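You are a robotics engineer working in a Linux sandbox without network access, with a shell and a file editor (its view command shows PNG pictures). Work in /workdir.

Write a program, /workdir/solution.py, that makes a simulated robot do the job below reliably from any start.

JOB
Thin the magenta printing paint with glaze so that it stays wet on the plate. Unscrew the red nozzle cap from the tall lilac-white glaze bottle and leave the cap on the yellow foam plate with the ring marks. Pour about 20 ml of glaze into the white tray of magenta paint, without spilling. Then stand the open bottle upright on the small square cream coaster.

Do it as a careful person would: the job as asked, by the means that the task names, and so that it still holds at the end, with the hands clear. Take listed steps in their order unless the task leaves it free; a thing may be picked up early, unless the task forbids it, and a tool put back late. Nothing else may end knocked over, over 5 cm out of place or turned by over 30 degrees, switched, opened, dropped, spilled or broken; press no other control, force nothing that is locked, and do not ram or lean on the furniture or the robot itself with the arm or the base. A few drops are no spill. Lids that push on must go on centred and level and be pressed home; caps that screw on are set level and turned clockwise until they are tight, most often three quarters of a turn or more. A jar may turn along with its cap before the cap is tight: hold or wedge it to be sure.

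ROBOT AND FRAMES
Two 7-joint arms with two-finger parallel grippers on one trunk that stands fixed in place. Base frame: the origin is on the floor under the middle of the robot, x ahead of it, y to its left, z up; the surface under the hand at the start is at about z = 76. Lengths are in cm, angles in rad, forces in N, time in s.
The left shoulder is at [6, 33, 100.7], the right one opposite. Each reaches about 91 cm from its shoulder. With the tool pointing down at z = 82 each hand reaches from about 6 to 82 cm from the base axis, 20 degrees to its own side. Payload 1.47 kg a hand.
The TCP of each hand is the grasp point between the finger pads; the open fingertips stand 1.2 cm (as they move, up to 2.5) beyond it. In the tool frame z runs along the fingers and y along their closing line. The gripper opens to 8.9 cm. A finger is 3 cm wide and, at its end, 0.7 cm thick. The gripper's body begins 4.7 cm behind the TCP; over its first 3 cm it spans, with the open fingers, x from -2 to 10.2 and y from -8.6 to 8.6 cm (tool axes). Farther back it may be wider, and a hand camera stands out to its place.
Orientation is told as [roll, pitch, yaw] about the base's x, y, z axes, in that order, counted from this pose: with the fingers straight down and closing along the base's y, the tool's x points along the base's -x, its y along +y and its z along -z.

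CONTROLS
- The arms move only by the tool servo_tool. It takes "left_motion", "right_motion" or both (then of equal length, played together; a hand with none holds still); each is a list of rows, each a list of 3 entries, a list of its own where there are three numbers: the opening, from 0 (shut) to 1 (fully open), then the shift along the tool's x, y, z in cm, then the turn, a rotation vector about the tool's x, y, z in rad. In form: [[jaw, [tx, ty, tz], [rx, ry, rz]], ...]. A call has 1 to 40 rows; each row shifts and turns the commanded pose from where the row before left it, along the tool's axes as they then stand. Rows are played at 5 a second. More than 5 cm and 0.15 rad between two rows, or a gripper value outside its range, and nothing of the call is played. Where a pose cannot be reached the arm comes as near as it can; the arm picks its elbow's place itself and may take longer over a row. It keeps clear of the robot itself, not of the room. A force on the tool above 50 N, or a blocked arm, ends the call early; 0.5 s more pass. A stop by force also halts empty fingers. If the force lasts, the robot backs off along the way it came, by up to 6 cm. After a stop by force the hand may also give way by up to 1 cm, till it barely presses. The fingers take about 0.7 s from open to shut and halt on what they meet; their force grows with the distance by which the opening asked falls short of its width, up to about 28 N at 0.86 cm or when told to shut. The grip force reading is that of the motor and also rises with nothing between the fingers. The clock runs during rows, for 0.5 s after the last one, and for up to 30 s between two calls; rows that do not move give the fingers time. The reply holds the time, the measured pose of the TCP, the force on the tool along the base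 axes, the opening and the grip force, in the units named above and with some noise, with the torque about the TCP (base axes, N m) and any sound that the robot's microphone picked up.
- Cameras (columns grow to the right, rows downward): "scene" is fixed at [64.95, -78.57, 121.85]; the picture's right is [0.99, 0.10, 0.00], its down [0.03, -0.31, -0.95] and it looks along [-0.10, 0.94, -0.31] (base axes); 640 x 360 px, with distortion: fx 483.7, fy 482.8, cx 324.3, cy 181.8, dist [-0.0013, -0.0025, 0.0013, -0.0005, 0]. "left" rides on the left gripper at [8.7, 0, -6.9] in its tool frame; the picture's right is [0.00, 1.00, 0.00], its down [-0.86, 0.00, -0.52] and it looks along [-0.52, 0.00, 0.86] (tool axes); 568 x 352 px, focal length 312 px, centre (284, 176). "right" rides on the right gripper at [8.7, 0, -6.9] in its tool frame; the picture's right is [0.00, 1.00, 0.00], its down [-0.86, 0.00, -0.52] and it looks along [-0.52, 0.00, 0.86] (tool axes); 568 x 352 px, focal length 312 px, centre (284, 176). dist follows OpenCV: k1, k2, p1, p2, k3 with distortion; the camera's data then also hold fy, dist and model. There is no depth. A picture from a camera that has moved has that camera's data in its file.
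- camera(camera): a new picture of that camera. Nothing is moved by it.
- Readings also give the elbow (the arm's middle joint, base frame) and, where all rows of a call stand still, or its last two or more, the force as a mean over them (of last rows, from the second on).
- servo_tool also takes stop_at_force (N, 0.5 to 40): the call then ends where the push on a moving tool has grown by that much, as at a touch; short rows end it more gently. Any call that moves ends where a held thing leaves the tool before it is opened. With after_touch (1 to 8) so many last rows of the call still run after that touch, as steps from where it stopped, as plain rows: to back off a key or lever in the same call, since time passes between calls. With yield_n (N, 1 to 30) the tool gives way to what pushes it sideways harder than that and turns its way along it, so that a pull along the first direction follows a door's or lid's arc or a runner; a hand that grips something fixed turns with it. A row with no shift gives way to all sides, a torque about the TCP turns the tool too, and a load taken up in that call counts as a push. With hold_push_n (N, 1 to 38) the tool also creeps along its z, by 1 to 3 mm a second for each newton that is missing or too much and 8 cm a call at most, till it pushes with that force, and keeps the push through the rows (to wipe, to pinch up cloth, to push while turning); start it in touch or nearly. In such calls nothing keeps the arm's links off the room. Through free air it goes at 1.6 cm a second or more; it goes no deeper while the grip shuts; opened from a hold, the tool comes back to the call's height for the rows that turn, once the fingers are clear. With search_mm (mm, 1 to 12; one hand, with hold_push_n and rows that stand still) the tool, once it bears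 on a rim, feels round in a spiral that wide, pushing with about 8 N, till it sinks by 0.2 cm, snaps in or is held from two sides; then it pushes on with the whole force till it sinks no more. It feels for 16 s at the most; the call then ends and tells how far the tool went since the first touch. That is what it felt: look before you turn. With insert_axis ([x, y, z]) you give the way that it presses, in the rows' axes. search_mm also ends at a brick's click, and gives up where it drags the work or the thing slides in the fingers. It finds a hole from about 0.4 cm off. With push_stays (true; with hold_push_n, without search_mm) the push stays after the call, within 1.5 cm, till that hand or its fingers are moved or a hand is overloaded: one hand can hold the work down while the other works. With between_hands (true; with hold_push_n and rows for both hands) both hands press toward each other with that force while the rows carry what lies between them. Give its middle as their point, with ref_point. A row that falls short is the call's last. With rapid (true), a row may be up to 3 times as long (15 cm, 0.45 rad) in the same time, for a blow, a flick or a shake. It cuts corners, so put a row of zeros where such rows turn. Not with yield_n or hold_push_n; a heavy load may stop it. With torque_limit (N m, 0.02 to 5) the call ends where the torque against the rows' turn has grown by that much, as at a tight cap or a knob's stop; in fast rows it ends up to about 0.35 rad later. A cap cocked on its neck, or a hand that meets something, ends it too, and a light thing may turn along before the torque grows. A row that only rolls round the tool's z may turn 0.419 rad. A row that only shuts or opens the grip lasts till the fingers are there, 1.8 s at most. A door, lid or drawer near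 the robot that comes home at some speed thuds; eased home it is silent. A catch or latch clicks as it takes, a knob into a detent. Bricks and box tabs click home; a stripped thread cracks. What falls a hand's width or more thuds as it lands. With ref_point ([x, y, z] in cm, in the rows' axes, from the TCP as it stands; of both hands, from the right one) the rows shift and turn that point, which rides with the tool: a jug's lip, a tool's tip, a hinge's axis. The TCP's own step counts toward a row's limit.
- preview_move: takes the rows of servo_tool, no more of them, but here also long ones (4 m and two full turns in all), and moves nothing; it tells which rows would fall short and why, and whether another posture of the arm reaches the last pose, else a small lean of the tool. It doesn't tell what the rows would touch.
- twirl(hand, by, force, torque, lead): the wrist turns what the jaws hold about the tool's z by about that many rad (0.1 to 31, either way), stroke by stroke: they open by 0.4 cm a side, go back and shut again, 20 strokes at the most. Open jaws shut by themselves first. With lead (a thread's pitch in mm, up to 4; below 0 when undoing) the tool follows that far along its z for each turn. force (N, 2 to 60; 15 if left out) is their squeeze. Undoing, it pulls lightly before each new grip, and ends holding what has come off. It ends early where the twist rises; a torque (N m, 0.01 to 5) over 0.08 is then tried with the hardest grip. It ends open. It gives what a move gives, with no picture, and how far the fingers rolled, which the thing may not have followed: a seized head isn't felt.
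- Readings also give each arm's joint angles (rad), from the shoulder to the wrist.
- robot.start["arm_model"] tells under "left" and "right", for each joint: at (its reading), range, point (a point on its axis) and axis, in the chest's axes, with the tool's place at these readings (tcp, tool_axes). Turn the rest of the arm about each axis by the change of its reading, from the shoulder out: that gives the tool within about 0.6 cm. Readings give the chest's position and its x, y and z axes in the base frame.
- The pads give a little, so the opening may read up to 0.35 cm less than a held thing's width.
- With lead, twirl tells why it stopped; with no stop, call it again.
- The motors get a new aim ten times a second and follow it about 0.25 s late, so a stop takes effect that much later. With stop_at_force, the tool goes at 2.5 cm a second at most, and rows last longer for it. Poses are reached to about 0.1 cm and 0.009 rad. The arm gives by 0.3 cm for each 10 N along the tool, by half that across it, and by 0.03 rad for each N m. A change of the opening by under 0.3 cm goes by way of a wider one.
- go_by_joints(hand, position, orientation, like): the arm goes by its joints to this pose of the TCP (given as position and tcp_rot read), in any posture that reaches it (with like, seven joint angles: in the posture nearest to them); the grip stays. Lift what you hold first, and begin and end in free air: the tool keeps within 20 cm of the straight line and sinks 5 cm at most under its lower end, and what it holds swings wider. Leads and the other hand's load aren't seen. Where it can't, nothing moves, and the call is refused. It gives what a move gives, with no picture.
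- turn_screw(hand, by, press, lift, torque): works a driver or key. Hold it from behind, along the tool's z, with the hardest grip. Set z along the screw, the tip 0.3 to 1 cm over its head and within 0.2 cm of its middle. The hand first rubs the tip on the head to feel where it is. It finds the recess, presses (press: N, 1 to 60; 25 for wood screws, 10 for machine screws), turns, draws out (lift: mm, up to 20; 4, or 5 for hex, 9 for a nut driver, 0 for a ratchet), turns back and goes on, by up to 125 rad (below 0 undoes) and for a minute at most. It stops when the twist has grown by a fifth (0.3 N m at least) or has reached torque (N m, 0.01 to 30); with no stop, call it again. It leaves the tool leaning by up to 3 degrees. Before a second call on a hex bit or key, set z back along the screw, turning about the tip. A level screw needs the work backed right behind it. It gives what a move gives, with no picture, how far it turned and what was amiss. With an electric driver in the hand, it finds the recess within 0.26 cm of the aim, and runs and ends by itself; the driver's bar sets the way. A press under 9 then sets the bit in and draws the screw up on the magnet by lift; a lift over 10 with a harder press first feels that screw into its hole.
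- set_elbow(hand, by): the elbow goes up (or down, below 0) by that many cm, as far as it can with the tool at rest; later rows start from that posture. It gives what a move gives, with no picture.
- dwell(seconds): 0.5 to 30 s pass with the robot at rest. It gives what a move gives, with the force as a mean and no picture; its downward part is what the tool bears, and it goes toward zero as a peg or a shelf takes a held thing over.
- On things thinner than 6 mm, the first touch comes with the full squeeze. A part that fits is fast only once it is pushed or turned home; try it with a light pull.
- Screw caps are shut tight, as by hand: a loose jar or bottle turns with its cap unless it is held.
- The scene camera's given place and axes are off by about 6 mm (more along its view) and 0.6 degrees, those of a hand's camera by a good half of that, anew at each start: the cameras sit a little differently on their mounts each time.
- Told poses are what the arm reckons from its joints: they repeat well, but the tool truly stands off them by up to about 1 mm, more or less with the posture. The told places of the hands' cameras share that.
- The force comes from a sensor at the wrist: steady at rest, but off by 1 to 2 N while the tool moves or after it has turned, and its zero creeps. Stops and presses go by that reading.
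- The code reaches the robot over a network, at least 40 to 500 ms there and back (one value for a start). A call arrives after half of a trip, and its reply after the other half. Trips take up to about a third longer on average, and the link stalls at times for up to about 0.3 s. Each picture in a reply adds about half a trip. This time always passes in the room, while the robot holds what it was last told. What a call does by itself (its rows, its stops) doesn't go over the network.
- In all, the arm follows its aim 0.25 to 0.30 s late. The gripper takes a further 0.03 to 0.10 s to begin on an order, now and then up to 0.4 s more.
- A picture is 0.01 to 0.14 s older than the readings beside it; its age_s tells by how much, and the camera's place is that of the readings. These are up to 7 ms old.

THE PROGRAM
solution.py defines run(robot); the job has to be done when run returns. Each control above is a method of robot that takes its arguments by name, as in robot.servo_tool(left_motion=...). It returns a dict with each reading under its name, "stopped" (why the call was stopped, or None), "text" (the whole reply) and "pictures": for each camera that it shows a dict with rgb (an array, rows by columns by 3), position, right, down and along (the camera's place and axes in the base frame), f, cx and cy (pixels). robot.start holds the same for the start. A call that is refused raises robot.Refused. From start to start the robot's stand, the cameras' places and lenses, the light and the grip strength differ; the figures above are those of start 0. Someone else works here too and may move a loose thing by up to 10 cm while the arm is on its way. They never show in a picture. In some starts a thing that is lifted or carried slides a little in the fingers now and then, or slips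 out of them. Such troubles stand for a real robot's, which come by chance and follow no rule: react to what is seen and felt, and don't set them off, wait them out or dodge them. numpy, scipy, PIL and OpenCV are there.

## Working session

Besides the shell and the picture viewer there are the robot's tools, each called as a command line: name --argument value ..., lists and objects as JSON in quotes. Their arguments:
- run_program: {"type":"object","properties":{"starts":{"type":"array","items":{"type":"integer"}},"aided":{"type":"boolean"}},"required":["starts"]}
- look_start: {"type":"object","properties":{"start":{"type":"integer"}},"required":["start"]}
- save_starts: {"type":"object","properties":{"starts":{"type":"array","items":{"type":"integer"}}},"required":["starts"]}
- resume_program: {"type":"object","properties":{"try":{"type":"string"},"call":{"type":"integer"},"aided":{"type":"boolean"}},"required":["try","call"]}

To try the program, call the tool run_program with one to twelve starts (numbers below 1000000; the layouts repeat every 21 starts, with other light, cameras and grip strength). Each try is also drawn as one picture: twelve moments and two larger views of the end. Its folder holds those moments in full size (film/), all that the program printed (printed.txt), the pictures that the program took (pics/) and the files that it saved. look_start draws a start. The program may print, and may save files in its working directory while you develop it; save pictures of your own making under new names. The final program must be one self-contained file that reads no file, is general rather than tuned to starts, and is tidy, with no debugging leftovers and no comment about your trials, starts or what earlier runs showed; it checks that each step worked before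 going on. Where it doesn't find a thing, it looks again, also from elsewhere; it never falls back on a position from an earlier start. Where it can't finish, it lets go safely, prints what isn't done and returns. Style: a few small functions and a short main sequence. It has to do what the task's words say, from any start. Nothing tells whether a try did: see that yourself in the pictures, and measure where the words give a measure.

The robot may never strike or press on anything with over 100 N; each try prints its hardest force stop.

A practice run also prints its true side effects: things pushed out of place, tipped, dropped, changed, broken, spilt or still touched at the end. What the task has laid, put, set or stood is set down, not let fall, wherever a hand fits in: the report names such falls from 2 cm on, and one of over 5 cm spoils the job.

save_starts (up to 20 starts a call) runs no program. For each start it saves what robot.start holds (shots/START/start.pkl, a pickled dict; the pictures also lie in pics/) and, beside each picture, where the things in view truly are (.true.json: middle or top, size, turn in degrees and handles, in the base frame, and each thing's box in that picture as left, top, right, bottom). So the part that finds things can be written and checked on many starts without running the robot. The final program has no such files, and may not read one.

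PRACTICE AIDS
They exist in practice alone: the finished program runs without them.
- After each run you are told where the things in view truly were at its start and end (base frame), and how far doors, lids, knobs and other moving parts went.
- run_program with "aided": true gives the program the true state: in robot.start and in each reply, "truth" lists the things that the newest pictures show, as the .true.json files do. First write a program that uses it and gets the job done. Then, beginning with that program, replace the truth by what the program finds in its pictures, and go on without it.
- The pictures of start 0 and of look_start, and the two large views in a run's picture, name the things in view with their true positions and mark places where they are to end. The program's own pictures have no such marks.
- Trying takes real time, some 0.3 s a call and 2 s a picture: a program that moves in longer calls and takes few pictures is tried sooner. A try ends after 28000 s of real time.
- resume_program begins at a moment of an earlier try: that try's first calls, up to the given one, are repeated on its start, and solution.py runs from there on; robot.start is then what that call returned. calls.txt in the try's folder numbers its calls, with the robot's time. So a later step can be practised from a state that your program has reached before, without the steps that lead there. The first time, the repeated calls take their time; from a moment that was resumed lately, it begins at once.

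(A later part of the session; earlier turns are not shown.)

View /workdir/pics/z.png

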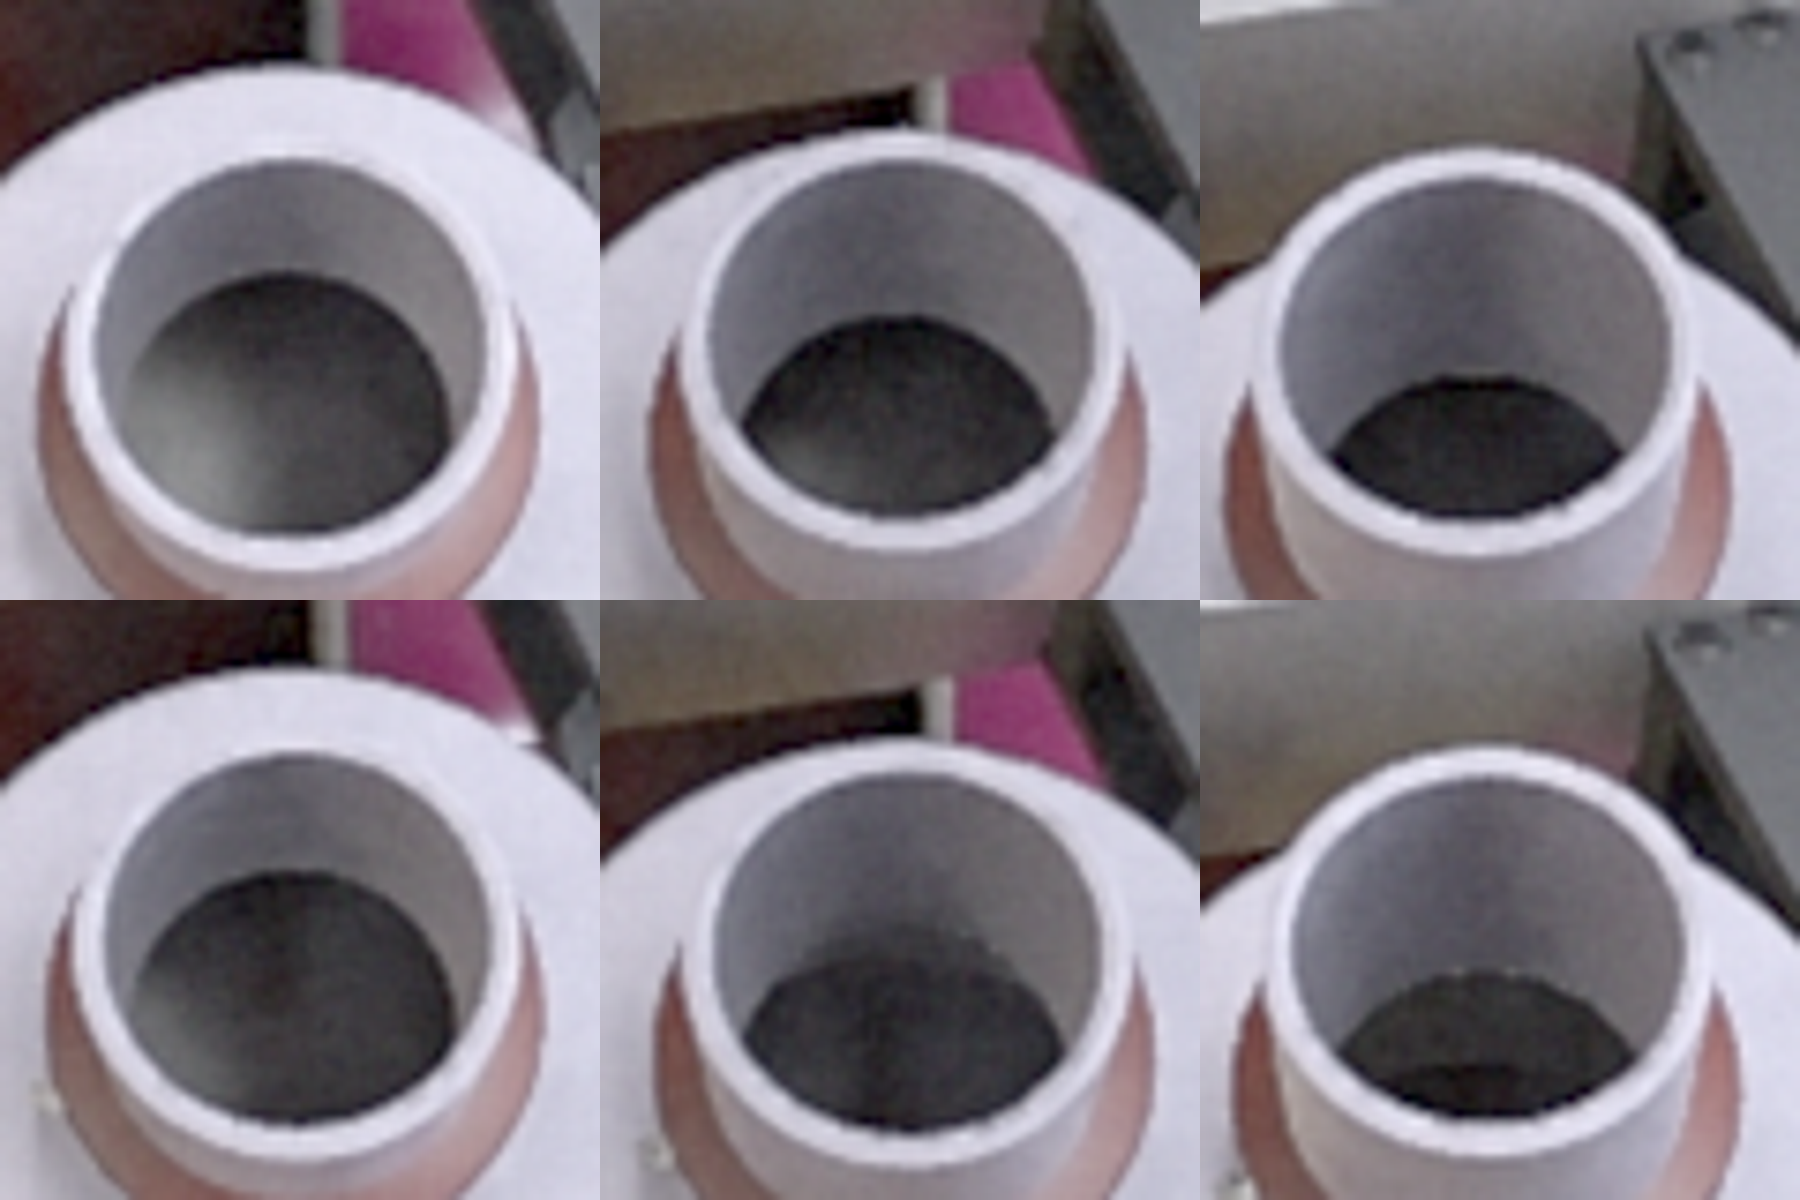

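```bash
cd /workdir && ls && cat lib.py && cat e4.py && cat e7.py
```

```text
e1.py
e2.py
e3.py
e4.py
e5.py
e6.py
e7.py
k2.py
k3.py
k4.py
kin.py
lib.py
lv.py
mont.py
ov.py
pa.py
pics
runs
shots
show.sh
solution.py
start0
z.py
import numpy as np, cv2, pickle, time
T0=time.time()
from scipy.spatial.transform import Rotation
np.set_printoptions(precision=3,suppress=True,linewidth=170)
DOWN=np.diag([-1.,1,-1]); UP=np.array([0,0,1.])
def turn(v): return Rotation.from_rotvec(v).as_matrix()
def facing(heading,pitch,camera_up=True):
    R=Rotation.from_euler('xyz',[0,pitch-90,heading],degrees=True).as_matrix()@DOWN
    return R@np.diag([-1.,-1,1]) if camera_up else R
class Arm:
    def __init__(s,rig,name):
        s.rig=rig;s.name=name;s.side=1 if name=='left' else -1
        s.jaw=0.0 if s.read('grasp_force')>8 else min(1,s.read('finger_gap')/8.9)
    def read(s,k): return s.rig.last[f'{s.name}_{k}']
    @property
    def p(s): return np.array(s.read('position'))
    @property
    def R(s): return Rotation.from_euler('xyz',s.read('tcp_rot')).as_matrix()@DOWN
    def follow(s,poses,**kw):
        p,R=s.p,s.R;rows=[]
        for q,Q in poses:
            rows.append([s.jaw,(R.T@(q-p)).tolist(),Rotation.from_matrix(R.T@Q).as_rotvec().tolist()]);p,R=q,Q
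        for i in range(0,len(rows),40):
            r=s.rig.call('servo_tool',**{s.name+'_motion':rows[i:i+40]},**kw)
            if r['stopped']:
                assert 'stop_at_force' in kw,r['stopped']
                break
        return r
    def move(s,p,R=None,speed=12,spin=0.45,**kw):
        p0,R0=s.p,s.R;p=np.array(p,float)
        w=np.zeros(3) if R is None else Rotation.from_matrix(R@R0.T).as_rotvec()
        n=int(np.ceil(5*max(np.linalg.norm(p-p0)/speed,np.linalg.norm(w)/spin)))+1
        t=np.arange(1,n+1)/n;t=t*t*(3-2*t)
        return s.follow([(p0+k*(p-p0),turn(k*w)@R0) for k in t],**kw)
    def grip(s,gap):
        s.jaw=min(1.,gap/8.9)
        return s.rig.call('servo_tool',**{s.name+'_motion':[[s.jaw,[0,0,0],[0,0,0]]]*3})
    def swing(s,p,R,like):
        return s.rig.call('go_by_joints',hand=s.name,position=list(map(float,p)),orientation=Rotation.from_matrix(R@DOWN).as_euler('xyz').tolist(),like=like)
class Rig:
    def __init__(s,robot):
        s.robot=robot;s.last=dict(robot.start);s.left=Arm(s,'left');s.right=Arm(s,'right');s.n=0;s.verbose=True
    def call(s,name,**kw):
        r=getattr(s.robot,name)(**kw);s.last.update(r);s.n+=1
        if s.verbose: 
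            h=kw.get('hand') or ('left' if 'left_motion' in kw else 'right');o='left' if h=='right' else 'right'
            print('---',s.n,'[%d]'%(time.time()-T0),name,h,' | '.join(l.replace(h+'_','') for l in r['text'].split('\n') if not l.startswith((o,'chest',h+' joints'))))
        return r
    def look(s,cam,tag=None):
        r=s.robot.camera(camera=cam);s.n+=1;s.truth=r.get('truth')
        print('LOOK',s.n,'[%d]'%(time.time()-T0),tag,r.get('time_s'))
        if tag: pickle.dump((r['pictures'][cam],s.truth),open(tag+'.pkl','wb'))
        return r['pictures'][cam]
def true(t,name): return [x for x in t if name in x['name']]
def unit(h): return np.array([np.cos(np.radians(h)),np.sin(np.radians(h)),0])
def aim(target,heading,pitch,dist):
    "tcp pose that puts the target on the optical axis"
    R=facing(heading,pitch)
    return np.array(target)-R@(np.array([8.7,0,-6.9])+dist*np.array([-0.52,0,0.854])),R
def run(robot):
    g=Rig(robot);L,Rr=g.left,g.right
    tr=robot.start['truth']
    b=np.array(true(tr,'bottle')[0]['centre']);b[2]=76
    tray=np.array([40,b[1]-11.3,76]);plate=np.array([58.6,b[1]-4.5,76.7])
    a=Rr
    a.swing([58,-24,108],facing(55,15),[-.8,.55,1.0,2.3,1.3,.4,-2.1]);g.look('right','far_right')
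    h=np.degrees(np.arctan2(b[1]-33*a.side,b[0]-6))-a.side*22;u=unit(h);R=facing(h,16)
    G=b+12*UP
    a.move(G-9*u+5*UP,R,speed=15);g.look(a.name,'near')
    a.move(G-0.3*u,R,speed=8)
    a.grip(0)
    a.move(G-0.3*u+6*UP,R,speed=8)
    S=np.array([45,b[1]+1.5,88]);h=-a.side*100;R=facing(h,16);u=unit(h)
    a.move(S+3*UP-0.3*u,R)
    a.move(S-0.6*UP-0.3*u,R,speed=2,stop_at_force=4)
    a.grip(7)
    a.move(S-1.5*UP-0.5*u,facing(h,3));a.grip(0);g.look('right','hold')
    c=np.array(true(g.truth,'bottle')[0]['centre']);c[2]=94.8;print(c)
    L.jaw=0.5
    L.move(c+8*UP,facing(-90,90),speed=15);g.look('left','top1')
    L.move(c,speed=8)
    j=L.read('joint angles')[6]
    r=g.call('twirl',hand='left',by=-20,force=25,torque=1.5,lead=-3)
    L.move(L.p+4*UP,speed=5)
    L.move(plate+22*UP,facing(-90,90))
    L.move(plate+4*UP,speed=15)
    L.move(plate+2*UP,speed=1.5,stop_at_force=3)
    L.grip(8.9)
    L.move(plate+25*UP+[2,6,0],speed=15)
    L.move(*aim(c-1.4*UP,-90,59,17));g.look('left','into')
    L.move([45,c[1]+15,102],facing(-100,25))
    p0,R0=a.p,a.R;d=unit(0);Rz=turn([0,0,np.radians(-10)]);lip0=c-1.4*UP+1.1*unit(10)
    def pose(th):
        T=turn(np.cross(UP,d)*np.radians(th))@Rz;t=np.radians(th)
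        lip=tray-1*d+UP*max(3+17.4*np.cos(t)+1.3*np.sin(t),9.5)
        return lip+T@(p0-lip0),T@R0
    a.move(p0+3*UP,speed=5);a.move(*pose(0),speed=8)
    a.follow([pose(t) for t in np.linspace(0,36,10)[1:]])
    L.move(*aim(tray+4*UP,-100,5,24));g.look('scene');g.look('left','p36');g.look('right')
    print('PREPOUR',g.n,p0,R0,lip0)
    last=36
    for th in [46,54,60,64,68,71,74,76,78,80,82]:
        a.follow([pose(t) for t in np.linspace(last,th,5)[1:]]);last=th
        g.look('left','p%d'%th)
    g.look('right');g.look('scene')
    a.follow([pose(t) for t in np.linspace(82,36,9)[1:]]);g.look('left','after');print(g.truth)
def run(robot):
    g=Rig(robot);L,Rr=g.left,g.right;a=Rr
    b=np.array([87.7,-6.7,76]);c=np.array([45,-5.2,94.8])
    tray=np.array([40,b[1]-11.3,76]);plate=np.array([61,b[1]+1,76.7])
    L.move(L.p+4*UP,speed=5)
    j=L.read('joint angles')[6]-0.8;p,R=L.p,L.R
    L.follow([(p+k*(plate+22*UP-p),R@turn([0,0,j*k])) for k in np.linspace(0,1,18)[1:]])
    L.move(plate+4*UP,speed=15)
    L.move(plate+2*UP,speed=1.5,stop_at_force=3)
    L.grip(4.2)
    L.move(plate+8*UP);L.move(plate+25*UP+[-1,8,0],speed=15);L.jaw=1;pass
    L.move([46,c[1]+7,102],facing(-90,50))
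    def peer(m,tag):
        for off in (14,21,28):
            L.move(*aim(m,-90,59-off,10.5),speed=8);g.look('left',tag+str(off))
    def weigh(tag,n):
        g.verbose=False;F=[]
        for i in range(n):
            r=g.call('dwell',seconds=1.0);F.append([r['time_s']]+r['right_mean force']+r['left_mean force']+r['right_contact_force']+r['left_contact_force'])
        g.verbose=True;np.save(tag+'.npy',F);print('WEIGH',tag,np.mean(F,0)[:7],np.std(F,0)[1:7],time.time()-T0)
    peer(c-1.4*UP,'in')
    L.move([45,c[1]+15,102],facing(-100,25))
    p0,R0=a.p,a.R;d=unit(0);Rz=turn([0,0,np.radians(-10)]);lip0=c-1.4*UP+1.1*unit(10)
    def pose(th):
        T=turn(np.cross(UP,d)*np.radians(th))@Rz;t=np.radians(th)
        p=tray+T@(p0-lip0);p[2]=76+max(3+10.5*np.cos(t)+2.4*np.sin(t),10.3)
        return p,T@R0
    a.grip(6);weigh('w0',12);a.grip(0)
    a.move(p0+1*UP,speed=5);weigh('w1',20)
    a.move(p0+3*UP,speed=5);a.move(*pose(0),speed=8)
    L.move(*aim(tray+4*UP,-115,5,24))
    ax=R0.T@UP
    def tilt(t0,t1,n):
        a.follow([pose(t) for t in np.linspace(t0,t1,n+1)[1:]]);print('TILT',t1,np.degrees(np.arccos((a.R@ax)[2])))
    xs,ys=np.meshgrid(np.arange(-3.8,3.85,0.1),np.arange(-5.5,5.51,0.1));X=np.stack([xs,ys,0*xs+.4],-1)+tray
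    def pale(tag):
        p=g.look('left',tag);D=X-p['position'];z=D@p['along']
        w=cv2.remap(p['rgb'].astype('f4'),(p['cx']+p['f']*(D@p['right'])/z).astype('f4'),(p['cy']+p['f']*(D@p['down'])/z).astype('f4'),cv2.INTER_LINEAR)
        return w[...,1]/(w[...,0]+1)
    tilt(0,75,18);q=pale('a0');q0=np.median(q);m=cv2.erode((q<q0+0.2).astype('u1'),np.ones((3,3)))>0
    th=75
    for i in range(12):
        t1=min(th+2,83);tilt(th,t1,1);th=t1
        A=((pale('b%d'%i)>q0+0.15*(1-q0))&m).sum()/100;print('AREA',A)
        if A>31: break
    tilt(th,70,2);tilt(70,0,12);print('AREA',((pale('c')>q0+0.15*(1-q0))&m).sum()/100)
    L.move([45,c[1]+15,102],facing(-100,25))
    a.move(p0+3*UP,R0,speed=8);a.move(p0+1*UP,R0,speed=5);weigh('w2',20)
    a.move(p0,R0,speed=3);a.grip(6);weigh('w3',12);a.grip(0)
    peer(c-1.4*UP,'out')
    print(' '*3000)
```

```bash
cd /workdir && cat kin.py mont.py show.sh; ls runs; ls runs/009*; cat runs/009*/printed.txt; nproc; free -g
```

```text
import pickle,numpy as np
from scipy.spatial.transform import Rotation as Ro
from scipy.optimize import least_squares
M=pickle.load(open('/workdir/shots/0/start.pkl','rb'))['arm_model']
def fk(h,q,pts=False):
    m=M[h];R=np.eye(3);t=np.zeros(3);P=[]
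    for a,p,q0,qi in zip(m['axis'],m['point'],m['at'],q):
        a=np.array(a);p=np.array(p);r=Ro.from_rotvec(a/np.linalg.norm(a)*(qi-q0)).as_matrix()
        P.append(R@p+t+[0,0,100.7]);t=t+R@(p-r@p);R=R@r
    o=(R@m['tcp']+t+[0,0,100.7],R@np.array(m['tool_axes']).T)
    return o+(np.array(P),) if pts else o
def ik(h,p,R,q0=None):
    m=M[h];q0=np.array(m['at'] if q0 is None else q0);lo,hi=np.array(m['range']).T
    def f(q):
        a,b=fk(h,q);return np.r_[a-p,30*Ro.from_matrix(b@R.T).as_rotvec(),0.1*(q-q0)]
    s=least_squares(f,np.clip(q0,lo+1e-3,hi-1e-3),bounds=(lo,hi))
    return s.x,np.linalg.norm(s.fun[:6])
def ori(h,p):
    return Ro.from_euler('xyz',[0,p-np.pi/2,h]).as_matrix()@np.diag([-1.,1,-1])
if __name__=='__main__':
    np.set_printoptions(precision=2,suppress=True,linewidth=150)
    for h,sy in(('left',33),('right',-33)):
        for y in(3.3,-1.7,-6.7):
            for p in (10,25,35,45):
                P=np.array([87.7,y,87.5]);hd=np.arctan2(y-sy,81.7)
                q,e=ik(h,P,ori(hd,np.radians(p)));print(h,y,p,q,round(e,2))
        for y in (5,15):
            for p in (25,35):
                P=np.array([40,y,87.5]);hd=np.arctan2(y-sy,34)
                q,e=ik(h,P,ori(hd,np.radians(p)));print('coaster',h,y,p,q,round(e,2),fk(h,q,True)[2][4])
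import sys
from PIL import Image,ImageDraw
# mont.py out cols scale files...
out,cols,sc=sys.argv[1],int(sys.argv[2]),float(sys.argv[3]);fs=sys.argv[4:]
ims=[Image.open(f).convert('RGB') for f in fs]
w=int(max(i.width for i in ims)*sc);h=int(max(i.height for i in ims)*sc)
W=Image.new('RGB',(w*cols,h*((len(ims)+cols-1)//cols)))
for k,(i,f) in enumerate(zip(ims,fs)):
    i=i.resize((int(i.width*sc),int(i.height*sc)),Image.BICUBIC);ImageDraw.Draw(i).text((3,3),f.replace('runs/','').replace('/pics',''),fill=(255,255,0))
    W.paste(i,(k%cols*w,k//cols*h))
W.save(out)
grep -e '^---' -e '^[A-Z]' runs/$1*/printed.txt | sed 's/| wrist_torque[^|]*//; s/| grasp_force[^|]*//;s/| tcp_rot[^|]*//;s/servo_tool//;s/position://;s/contact_force://;s/joint angles://;s/finger_gap://;s/time_s://' |cut -c1-${2:-230}
002_start0
003_start5
004_start5
005_start4
006_start4
007_start4
008_start4
009_start4
a0.pkl
b0.pkl
b1.pkl
b2.pkl
b3.pkl
b4.pkl
b5.pkl
b6.pkl
b7.pkl
c.pkl
calls.txt
film
film.png
in14.pkl
in21.pkl
in28.pkl
out14.pkl
out21.pkl
out28.pkl
pics
printed.txt
solution.py
w0.npy
w1.npy
w2.npy
w3.npy
--- 1 [52] servo_tool left time_s: 59.7 | position: [45.01, -5.19, 99.65] | tcp_rot: [0.001, -0.002, -1.049] | contact_force: [-0.2, -0.5, -0.1] | wrist_torque: [0.11, -0.04, 0.0] | finger_gap: 2.64 | grasp_force: 27.5 | joint angles: [0.935, 0.243, -0.183, 1.658, 0.045, 1.244, 2.836] | elbow: [13.9, 23.91, 127.9]
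--- 2 [64] servo_tool left time_s: 64.0 | position: [60.93, -5.72, 98.68] | tcp_rot: [0.003, 0.003, -3.084] | contact_force: [-0.5, -0.9, 0.1] | wrist_torque: [0.2, -0.1, -0.01] | finger_gap: 2.64 | grasp_force: 28.0 | joint angles: [0.581, 0.819, 0.073, 0.792, -0.052, 1.527, 0.691] | elbow: [26.59, 19.01, 116.9]
--- 3 [71] servo_tool left time_s: 66.3 | position: [60.99, -5.67, 80.65] | tcp_rot: [0.002, 0.003, -3.083] | contact_force: [-0.5, -0.4, 0.0] | wrist_torque: [0.14, -0.12, -0.01] | finger_gap: 2.64 | grasp_force: 27.8 | joint angles: [0.571, 0.878, 0.066, 1.208, -0.059, 1.052, 0.702] | elbow: [27.62, 18.69, 115.4]
--- 4 [76] servo_tool left time_s: 68.7 | position: [61.02, -5.72, 79.23] | tcp_rot: [0.002, 0.003, -3.083] | contact_force: [0.2, 0.1, 0.3] | wrist_torque: [-0.01, 0.02, -0.01] | finger_gap: 2.64 | grasp_force: 28.0 | joint angles: [0.572, 0.901, 0.065, 1.21, -0.059, 1.03, 0.703] | elbow: [27.88, 18.5, 114.8] | stopped in row 8 (left hand): the force on the tool changed by as much as was asked; the commanded pose now lies on the row's line, as far along as the tool got
--- 5 [78] servo_tool left time_s: 70.4 | position: [61.02, -5.72, 79.23] | tcp_rot: [0.002, 0.003, -3.083] | contact_force: [0.3, 0.2, -0.1] | mean force: [0.22, 0.12, -0.04] | wrist_torque: [-0.03, 0.05, 0.0] | finger_gap: 4.15 | grasp_force: 0.0 | joint angles: [0.572, 0.901, 0.065, 1.21, -0.059, 1.028, 0.703] | elbow: [27.88, 18.5, 114.8]
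--- 6 [82] servo_tool left time_s: 72.1 | position: [60.98, -5.69, 84.74] | tcp_rot: [0.003, 0.003, -3.083] | contact_force: [-0.1, 0.0, 0.0] | wrist_torque: [0.0, -0.02, -0.01] | finger_gap: 4.15 | grasp_force: 0.1 | joint angles: [0.571, 0.829, 0.068, 1.173, -0.056, 1.136, 0.7] | elbow: [27.02, 19.11, 116.6]
--- 7 [85] servo_tool left time_s: 74.6 | position: [60.03, 2.26, 101.66] | tcp_rot: [0.003, 0.003, -3.083] | contact_force: [0.4, -0.1, 0.2] | wrist_torque: [0.02, 0.06, -0.01] | finger_gap: 4.15 | grasp_force: 0.0 | joint angles: [0.476, 0.536, 0.061, 1.171, -0.031, 1.431, 0.593] | elbow: [23.1, 23.8, 123.21]
--- 8 [93] servo_tool left time_s: 79.8 | position: [46.01, 1.81, 101.95] | tcp_rot: [-0.002, 0.7, 1.571] | contact_force: [0.4, 0.4, 0.0] | wrist_torque: [-0.05, 0.07, -0.05] | finger_gap: 8.87 | grasp_force: 0.1 | joint angles: [0.309, -0.11, 0.129, 2.173, 0.836, 0.925, -1.6] | elbow: [7.69, 31.79, 130.41]
--- 9 [99] servo_tool left time_s: 82.2 | position: [45.0, -1.47, 92.53] | tcp_rot: [0.005, 0.78, 1.571] | contact_force: [0.3, 0.3, 0.5] | wrist_torque: [0.0, 0.05, -0.03] | finger_gap: 8.87 | grasp_force: 0.2 | joint angles: [0.361, 0.056, 0.176, 2.272, 1.136, 0.724, -1.901] | elbow: [12.01, 29.82, 129.71]
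LOOK 10 [100] in14 None
--- 11 [103] servo_tool left time_s: 84.3 | position: [45.06, -1.52, 92.22] | tcp_rot: [0.003, 0.908, 1.573] | contact_force: [0.0, 0.4, 0.4] | wrist_torque: [0.01, 0.03, -0.01] | finger_gap: 8.87 | grasp_force: 0.1 | joint angles: [0.332, 0.075, 0.164, 2.295, 1.33, 0.785, -2.096] | elbow: [12.71, 29.8, 129.51]
LOOK 12 [104] in21 None
--- 13 [107] servo_tool left time_s: 86.3 | position: [44.94, -1.78, 91.65] | tcp_rot: [-0.007, 1.03, 1.564] | contact_force: [0.3, 0.3, 0.1] | wrist_torque: [-0.02, 0.05, -0.04] | finger_gap: 8.87 | grasp_force: 0.0 | joint angles: [0.304, 0.112, 0.155, 2.313, 1.489, 0.866, -2.272] | elbow: [13.79, 29.71, 129.21]
LOOK 14 [108] in28 None
--- 15 [112] servo_tool left time_s: 89.4 | position: [44.9, 9.85, 102.0] | tcp_rot: [-0.005, 1.133, 1.4] | contact_force: [0.0, 0.2, 0.1] | wrist_torque: [-0.02, 0.03, -0.01] | finger_gap: 8.87 | grasp_force: 0.1 | joint angles: [0.096, -0.045, -0.042, 2.243, 1.148, 1.403, -2.189] | elbow: [9.89, 32.79, 130.19]
--- 16 [114] servo_tool right time_s: 91.2 | position: [45.06, -5.72, 86.55] | tcp_rot: [-0.051, 1.511, -1.449] | contact_force: [-0.2, 0.1, 0.1] | mean force: [-0.33, 0.32, 0.19] | wrist_torque: [-0.01, -0.01, -0.02] | finger_gap: 6.03 | grasp_force: 0.1 | joint angles: [-0.37, 0.592, 0.473, 2.201, 1.311, 1.339, -2.693] | elbow: [25.69, -38.09, 122.4]
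WEIGH w0 [103.2    -0.402   0.218   0.197   0.288   0.221   0.267] [0.033 0.062 0.111 0.059 0.067 0.029] 139.9692325592041
--- 29 [142] servo_tool right time_s: 115.3 | position: [45.05, -5.73, 86.55] | tcp_rot: [-0.033, 1.511, -1.431] | contact_force: [-0.6, 0.0, 0.2] | mean force: [-0.43, 0.18, 0.04] | wrist_torque: [0.0, -0.01, -0.07] | finger_gap: 4.67 | grasp_force: 28.1 | joint angles: [-0.37, 0.592, 0.473, 2.201, 1.311, 1.34, -2.693] | elbow: [25.69, -38.09, 122.4]
--- 30 [145] servo_tool right time_s: 116.8 | position: [45.07, -5.71, 87.52] | tcp_rot: [-0.042, 1.511, -1.44] | contact_force: [0.0, -0.1, -2.9] | wrist_torque: [0.0, -0.02, 0.0] | finger_gap: 4.67 | grasp_force: 27.9 | joint angles: [-0.375, 0.562, 0.48, 2.21, 1.318, 1.347, -2.676] | elbow: [25.09, -37.89, 122.98]
WEIGH w1 [136.22   -0.407   0.263  -2.749   0.121   0.256   0.457] [0.103 0.126 0.117 0.096 0.094 0.063] 212.56048703193665
--- 51 [215] servo_tool right time_s: 155.5 | position: [45.0, -5.79, 89.59] | tcp_rot: [-0.038, 1.511, -1.436] | contact_force: [-0.2, 0.4, -2.7] | wrist_torque: [-0.04, -0.02, -0.02] | finger_gap: 4.67 | grasp_force: 27.7 | joint angles: [-0.389, 0.501, 0.492, 2.231, 1.328, 1.37, -2.641] | elbow: [23.71, -37.59, 124.21]
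--- 52 [220] servo_tool right time_s: 158.4 | position: [38.88, -18.46, 89.49] | tcp_rot: [0.003, 1.513, -1.564] | contact_force: [-0.2, 0.6, -3.1] | wrist_torque: [0.03, -0.01, -0.02] | finger_gap: 4.67 | grasp_force: 27.7 | joint angles: [-0.634, 0.283, 0.33, 2.525, 1.22, 1.543, -2.784] | elbow: [17.4, -39.32, 127.51]
--- 53 [225] servo_tool left time_s: 161.5 | position: [45.51, -6.07, 85.0] | tcp_rot: [0.026, 1.489, 1.159] | contact_force: [0.1, 0.3, 0.3] | wrist_torque: [0.02, 0.04, 0.01] | finger_gap: 8.87 | grasp_force: 0.0 | joint angles: [0.206, 0.763, 0.143, 1.829, 1.367, 1.485, -2.574] | elbow: [29.31, 27.41, 118.29]
--- 54 [292] servo_tool right time_s: 166.1 | position: [32.99, -18.51, 86.28] | tcp_rot: [-1.552, 0.255, -3.084] | contact_force: [0.4, 0.6, -2.9] | wrist_torque: [-0.01, -0.1, 0.07] | finger_gap: 4.67 | grasp_force: 28.3 | joint angles: [-0.593, 0.354, 0.229, 2.616, 1.129, 1.557, -1.63] | elbow: [19.1, -40.4, 126.41]
TILT 75 75.17737602599851
LOOK 55 [301] a0 None
--- 56 [321] servo_tool right time_s: 167.8 | position: [33.17, -18.48, 86.35] | tcp_rot: [-1.555, 0.219, -3.077] | contact_force: [-0.1, 0.3, -2.6] | wrist_torque: [-0.05, -0.11, 0.0] | finger_gap: 4.67 | grasp_force: 28.1 | joint angles: [-0.588, 0.361, 0.229, 2.602, 1.126, 1.562, -1.588] | elbow: [19.29, -40.4, 126.29]
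TILT 77 77.24639035484842
LOOK 57 [327] b0 None
AREA 0.0
--- 58 [347] servo_tool right time_s: 169.4 | position: [32.99, -18.5, 86.26] | tcp_rot: [-1.557, 0.194, -3.086] | contact_force: [0.0, 0.7, -2.4] | wrist_torque: [-0.07, -0.11, 0.03] | finger_gap: 4.67 | grasp_force: 27.6 | joint angles: [-0.59, 0.363, 0.225, 2.611, 1.129, 1.56, -1.573] | elbow: [19.32, -40.51, 126.3]
TILT 79 78.68295810946307
LOOK 59 [355] b1 None
AREA 0.02
--- 60 [397] servo_tool right time_s: 171.1 | position: [33.1, -18.57, 86.32] | tcp_rot: [-1.562, 0.155, -3.077] | contact_force: [0.2, 0.7, -2.7] | wrist_torque: [-0.03, -0.1, 0.04] | finger_gap: 4.67 | grasp_force: 28.1 | joint angles: [-0.586, 0.368, 0.222, 2.601, 1.121, 1.567, -1.529] | elbow: [19.4, -40.5, 126.2]
TILT 81 80.93048331879362
LOOK 61 [415] b2 None
AREA 2.18
--- 62 [459] servo_tool right time_s: 172.7 | position: [33.01, -18.5, 86.26] | tcp_rot: [-1.564, 0.117, -3.085] | contact_force: [-0.1, 0.6, -2.9] | wrist_torque: [0.0, -0.09, 0.01] | finger_gap: 4.67 | grasp_force: 27.9 | joint angles: [-0.586, 0.368, 0.22, 2.608, 1.127, 1.567, -1.497] | elbow: [19.4, -40.5, 126.2]
TILT 83 83.11060764298243
LOOK 63 [476] b3 None
AREA 7.82
--- 64 [530] servo_tool right time_s: 174.4 | position: [33.08, -18.53, 86.3] | tcp_rot: [-1.559, 0.117, -3.077] | contact_force: [-0.2, 0.4, -2.6] | wrist_torque: [-0.05, -0.11, -0.02] | finger_gap: 4.67 | grasp_force: 28.0 | joint angles: [-0.583, 0.365, 0.222, 2.602, 1.122, 1.566, -1.489] | elbow: [19.31, -40.42, 126.31]
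TILT 83 83.09351167995843
LOOK 65 [546] b4 None
AREA 16.85
--- 66 [602] servo_tool right time_s: 176.0 | position: [33.05, -18.52, 86.29] | tcp_rot: [-1.559, 0.117, -3.079] | contact_force: [0.1, 0.4, -2.4] | wrist_torque: [-0.06, -0.09, 0.02] | finger_gap: 4.67 | grasp_force: 27.5 | joint angles: [-0.583, 0.363, 0.22, 2.604, 1.124, 1.566, -1.491] | elbow: [19.31, -40.42, 126.31]
TILT 83 83.09351167995843
LOOK 67 [621] b5 None
AREA 24.35
--- 68 [672] servo_tool right time_s: 177.6 | position: [33.03, -18.53, 86.34] | tcp_rot: [-1.571, 0.12, -3.089] | contact_force: [-0.3, 0.6, -2.5] | wrist_torque: [-0.03, -0.09, -0.03] | finger_gap: 4.67 | grasp_force: 27.1 | joint angles: [-0.588, 0.372, 0.22, 2.608, 1.129, 1.571, -1.503] | elbow: [19.39, -40.61, 126.07]
TILT 83 82.96297280679606
LOOK 69 [687] b6 None
AREA 29.49
--- 70 [736] servo_tool right time_s: 179.3 | position: [33.13, -18.47, 86.3] | tcp_rot: [-1.557, 0.122, -3.077] | contact_force: [-0.2, 0.6, -2.6] | wrist_torque: [-0.02, -0.09, -0.02] | finger_gap: 4.67 | grasp_force: 28.0 | joint angles: [-0.581, 0.361, 0.222, 2.604, 1.126, 1.564, -1.494] | elbow: [19.31, -40.42, 126.29]
TILT 83 82.80071339134103
LOOK 71 [752] b7 None
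AREA 32.91
--- 72 [805] servo_tool right time_s: 181.1 | position: [33.18, -18.57, 86.32] | tcp_rot: [-1.545, 0.342, -3.075] | contact_force: [0.3, 0.6, -2.2] | wrist_torque: [-0.07, -0.1, 0.06] | finger_gap: 4.67 | grasp_force: 27.8 | joint angles: [-0.593, 0.353, 0.232, 2.609, 1.126, 1.555, -1.709] | elbow: [19.0, -40.29, 126.39]
TILT 70 70.17844288001955
--- 73 [856] servo_tool right time_s: 184.4 | position: [38.89, -18.53, 89.47] | tcp_rot: [-0.096, 1.51, -1.669] | contact_force: [-0.1, 0.2, -2.4] | wrist_torque: [-0.04, -0.01, -0.02] | finger_gap: 4.67 | grasp_force: 27.7 | joint angles: [-0.611, 0.278, 0.304, 2.527, 1.225, 1.546, -2.78] | elbow: [17.4, -39.09, 127.49]
TILT 0 0.16557911505918982
LOOK 74 [862] c None
AREA 45.91
--- 75 [872] servo_tool left time_s: 188.0 | position: [45.08, 9.81, 101.97] | tcp_rot: [-0.002, 1.131, 1.391] | contact_force: [0.1, 0.0, 0.5] | wrist_torque: [0.06, 0.02, -0.02] | finger_gap: 8.87 | grasp_force: 0.1 | joint angles: [0.068, -0.033, -0.016, 2.227, 1.141, 1.412, -2.187] | elbow: [10.3, 32.78, 130.22]
--- 76 [881] servo_tool right time_s: 190.9 | position: [45.06, -5.72, 89.63] | tcp_rot: [-0.006, 1.513, -1.408] | contact_force: [-0.3, 0.4, -2.7] | wrist_torque: [0.0, -0.02, -0.05] | finger_gap: 4.67 | grasp_force: 27.6 | joint angles: [-0.394, 0.501, 0.499, 2.232, 1.333, 1.367, -2.644] | elbow: [23.71, -37.57, 124.2]
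--- 77 [886] servo_tool right time_s: 192.7 | position: [45.04, -5.73, 87.5] | tcp_rot: [-0.031, 1.513, -1.426] | contact_force: [-0.3, 0.3, -2.3] | wrist_torque: [-0.05, -0.03, -0.04] | finger_gap: 4.67 | grasp_force: 27.7 | joint angles: [-0.38, 0.567, 0.485, 2.208, 1.311, 1.349, -2.676] | elbow: [25.22, -38.0, 122.93]
WEIGH w2 [212.06   -0.31    0.406  -2.121   0.082   0.279   0.571] [0.099 0.087 0.09  0.118 0.203 0.062] 960.0847449302673
--- 98 [962] servo_tool right time_s: 231.2 | position: [45.06, -5.73, 86.61] | tcp_rot: [-0.042, 1.513, -1.436] | contact_force: [-0.3, 0.3, -2.6] | wrist_torque: [0.0, -0.02, -0.03] | finger_gap: 4.67 | grasp_force: 28.3 | joint angles: [-0.374, 0.593, 0.478, 2.197, 1.306, 1.34, -2.69] | elbow: [25.69, -38.22, 122.39]
--- 99 [966] servo_tool right time_s: 232.8 | position: [45.04, -5.74, 86.62] | tcp_rot: [-0.039, 1.513, -1.442] | contact_force: [-0.3, 0.3, 0.1] | mean force: [-0.15, 0.33, -0.08] | wrist_torque: [-0.02, -0.02, -0.02] | finger_gap: 5.97 | grasp_force: 0.1 | joint angles: [-0.377, 0.59, 0.48, 2.206, 1.316, 1.337, -2.695] | elbow: [25.6, -38.21, 122.5]
WEIGH w3 [244.867  -0.219   0.331   0.269  -0.042   0.533   0.448] [0.107 0.098 0.107 0.046 0.098 0.043] 1002.8586528301239
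--- 112 [1006] servo_tool right time_s: 257.2 | position: [45.04, -5.74, 86.63] | tcp_rot: [-0.018, 1.513, -1.421] | contact_force: [-0.6, 0.3, 0.2] | mean force: [-0.31, 0.45, 0.16] | wrist_torque: [-0.02, -0.03, -0.05] | finger_gap: 4.67 | grasp_force: 27.8 | joint angles: [-0.377, 0.59, 0.48, 2.206, 1.316, 1.337, -2.697] | elbow: [25.6, -38.21, 122.5]
--- 113 [1013] servo_tool left time_s: 260.3 | position: [45.01, -1.42, 92.61] | tcp_rot: [0.004, 0.791, 1.574] | contact_force: [0.0, 0.1, 0.4] | wrist_torque: [0.02, 0.01, -0.01] | finger_gap: 8.87 | grasp_force: 0.0 | joint angles: [0.3, 0.052, 0.234, 2.278, 1.154, 0.723, -1.913] | elbow: [12.0, 29.91, 129.69]
LOOK 114 [1015] out14 None
--- 115 [1019] servo_tool left time_s: 262.4 | position: [45.08, -1.6, 92.18] | tcp_rot: [0.0, 0.906, 1.573] | contact_force: [-0.1, 0.1, 0.5] | wrist_torque: [0.05, 0.02, 0.0] | finger_gap: 8.87 | grasp_force: 0.0 | joint angles: [0.276, 0.077, 0.225, 2.293, 1.328, 0.775, -2.094] | elbow: [12.8, 29.88, 129.49]
LOOK 116 [1020] out21 None
--- 117 [1024] servo_tool left time_s: 264.4 | position: [44.97, -1.79, 91.62] | tcp_rot: [0.002, 1.026, 1.573] | contact_force: [0.2, 0.6, 0.6] | wrist_torque: [0.03, 0.04, -0.03] | finger_gap: 8.87 | grasp_force: 0.1 | joint angles: [0.246, 0.113, 0.215, 2.311, 1.48, 0.859, -2.26] | elbow: [13.89, 29.9, 129.21]
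LOOK 118 [1026] out28 None
                                                                                                                                                                                                                                                                                                                                                                                                                                                                                                                                                                                                                                                                                                                                                                                                                                                                                                                                                                                                                                                                                                                                                                                                                                                                                                                                                                                                                                                                                                                                                                                                                                                                                                                                                                                                                                                                                                                                                                                                                                                                                                                                                                                                                                                                                                                                                                                                                                                                     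                                                                                                                                                                                                                                                                                                                                                                                                                                                                                                                                                                                                                                                   
2
               total        used        free      shared  buff/cache   available
Mem:               3           0           3           0           0           3
Swap:              0           0           0
```

```bash
cd /workdir && python3 -c "
import pickle
p,t=pickle.load(open('runs/009_start4/c.pkl','rb'))
for x in t: print(x)
print({k:(v if k!='rgb' else v.shape) for k,v in p.items()})
s=pickle.load(open('shots/0/start.pkl','rb'))
print(s.keys())
"; ls runs/009_start4/pics runs/008_start4/ runs/005_start4/; python3 mont.py /tmp/m.png 3 1 runs/009_start4/pics/*left.png
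```

```text
runs/005_start4/:
after.pkl
calls.txt
far_right.pkl
film
film.png
hold.pkl
into.pkl
near.pkl
p36.pkl
p46.pkl
p54.pkl
p60.pkl
p64.pkl
p68.pkl
p71.pkl
p74.pkl
p76.pkl
p78.pkl
p80.pkl
p82.pkl
pics
printed.txt
solution.py
top1.pkl

runs/008_start4/:
a0.pkl
b0.pkl
b1.pkl
b2.pkl
b3.pkl
b4.pkl
b5.pkl
c0.pkl
c1.pkl
c2.pkl
c3.pkl
c4.pkl
c5.pkl
c6.pkl
calls.txt
d0.pkl
d1.pkl
d2.pkl
d3.pkl
d4.pkl
d5.pkl
e.pkl
film
film.png
p36.pkl
pics
printed.txt
solution.py

runs/009_start4/pics:
038_left.json
038_left.png
040_left.json
040_left.png
043_left.json
043_left.png
095_left.json
095_left.png
097_left.json
097_left.png
099_left.json
099_left.png
101_left.json
101_left.png
103_left.json
103_left.png
105_left.json
105_left.png
108_left.json
108_left.png
110_left.json
110_left.png
112_left.json
112_left.png
115_left.json
115_left.png
162_left.json
162_left.png
164_left.json
164_left.png
166_left.json
166_left.pngTraceback (most recent call last):
  File "<string>", line 4, in <module>
    for x in t: print(x)
             ^
TypeError: 'NoneType' object is not iterable
```

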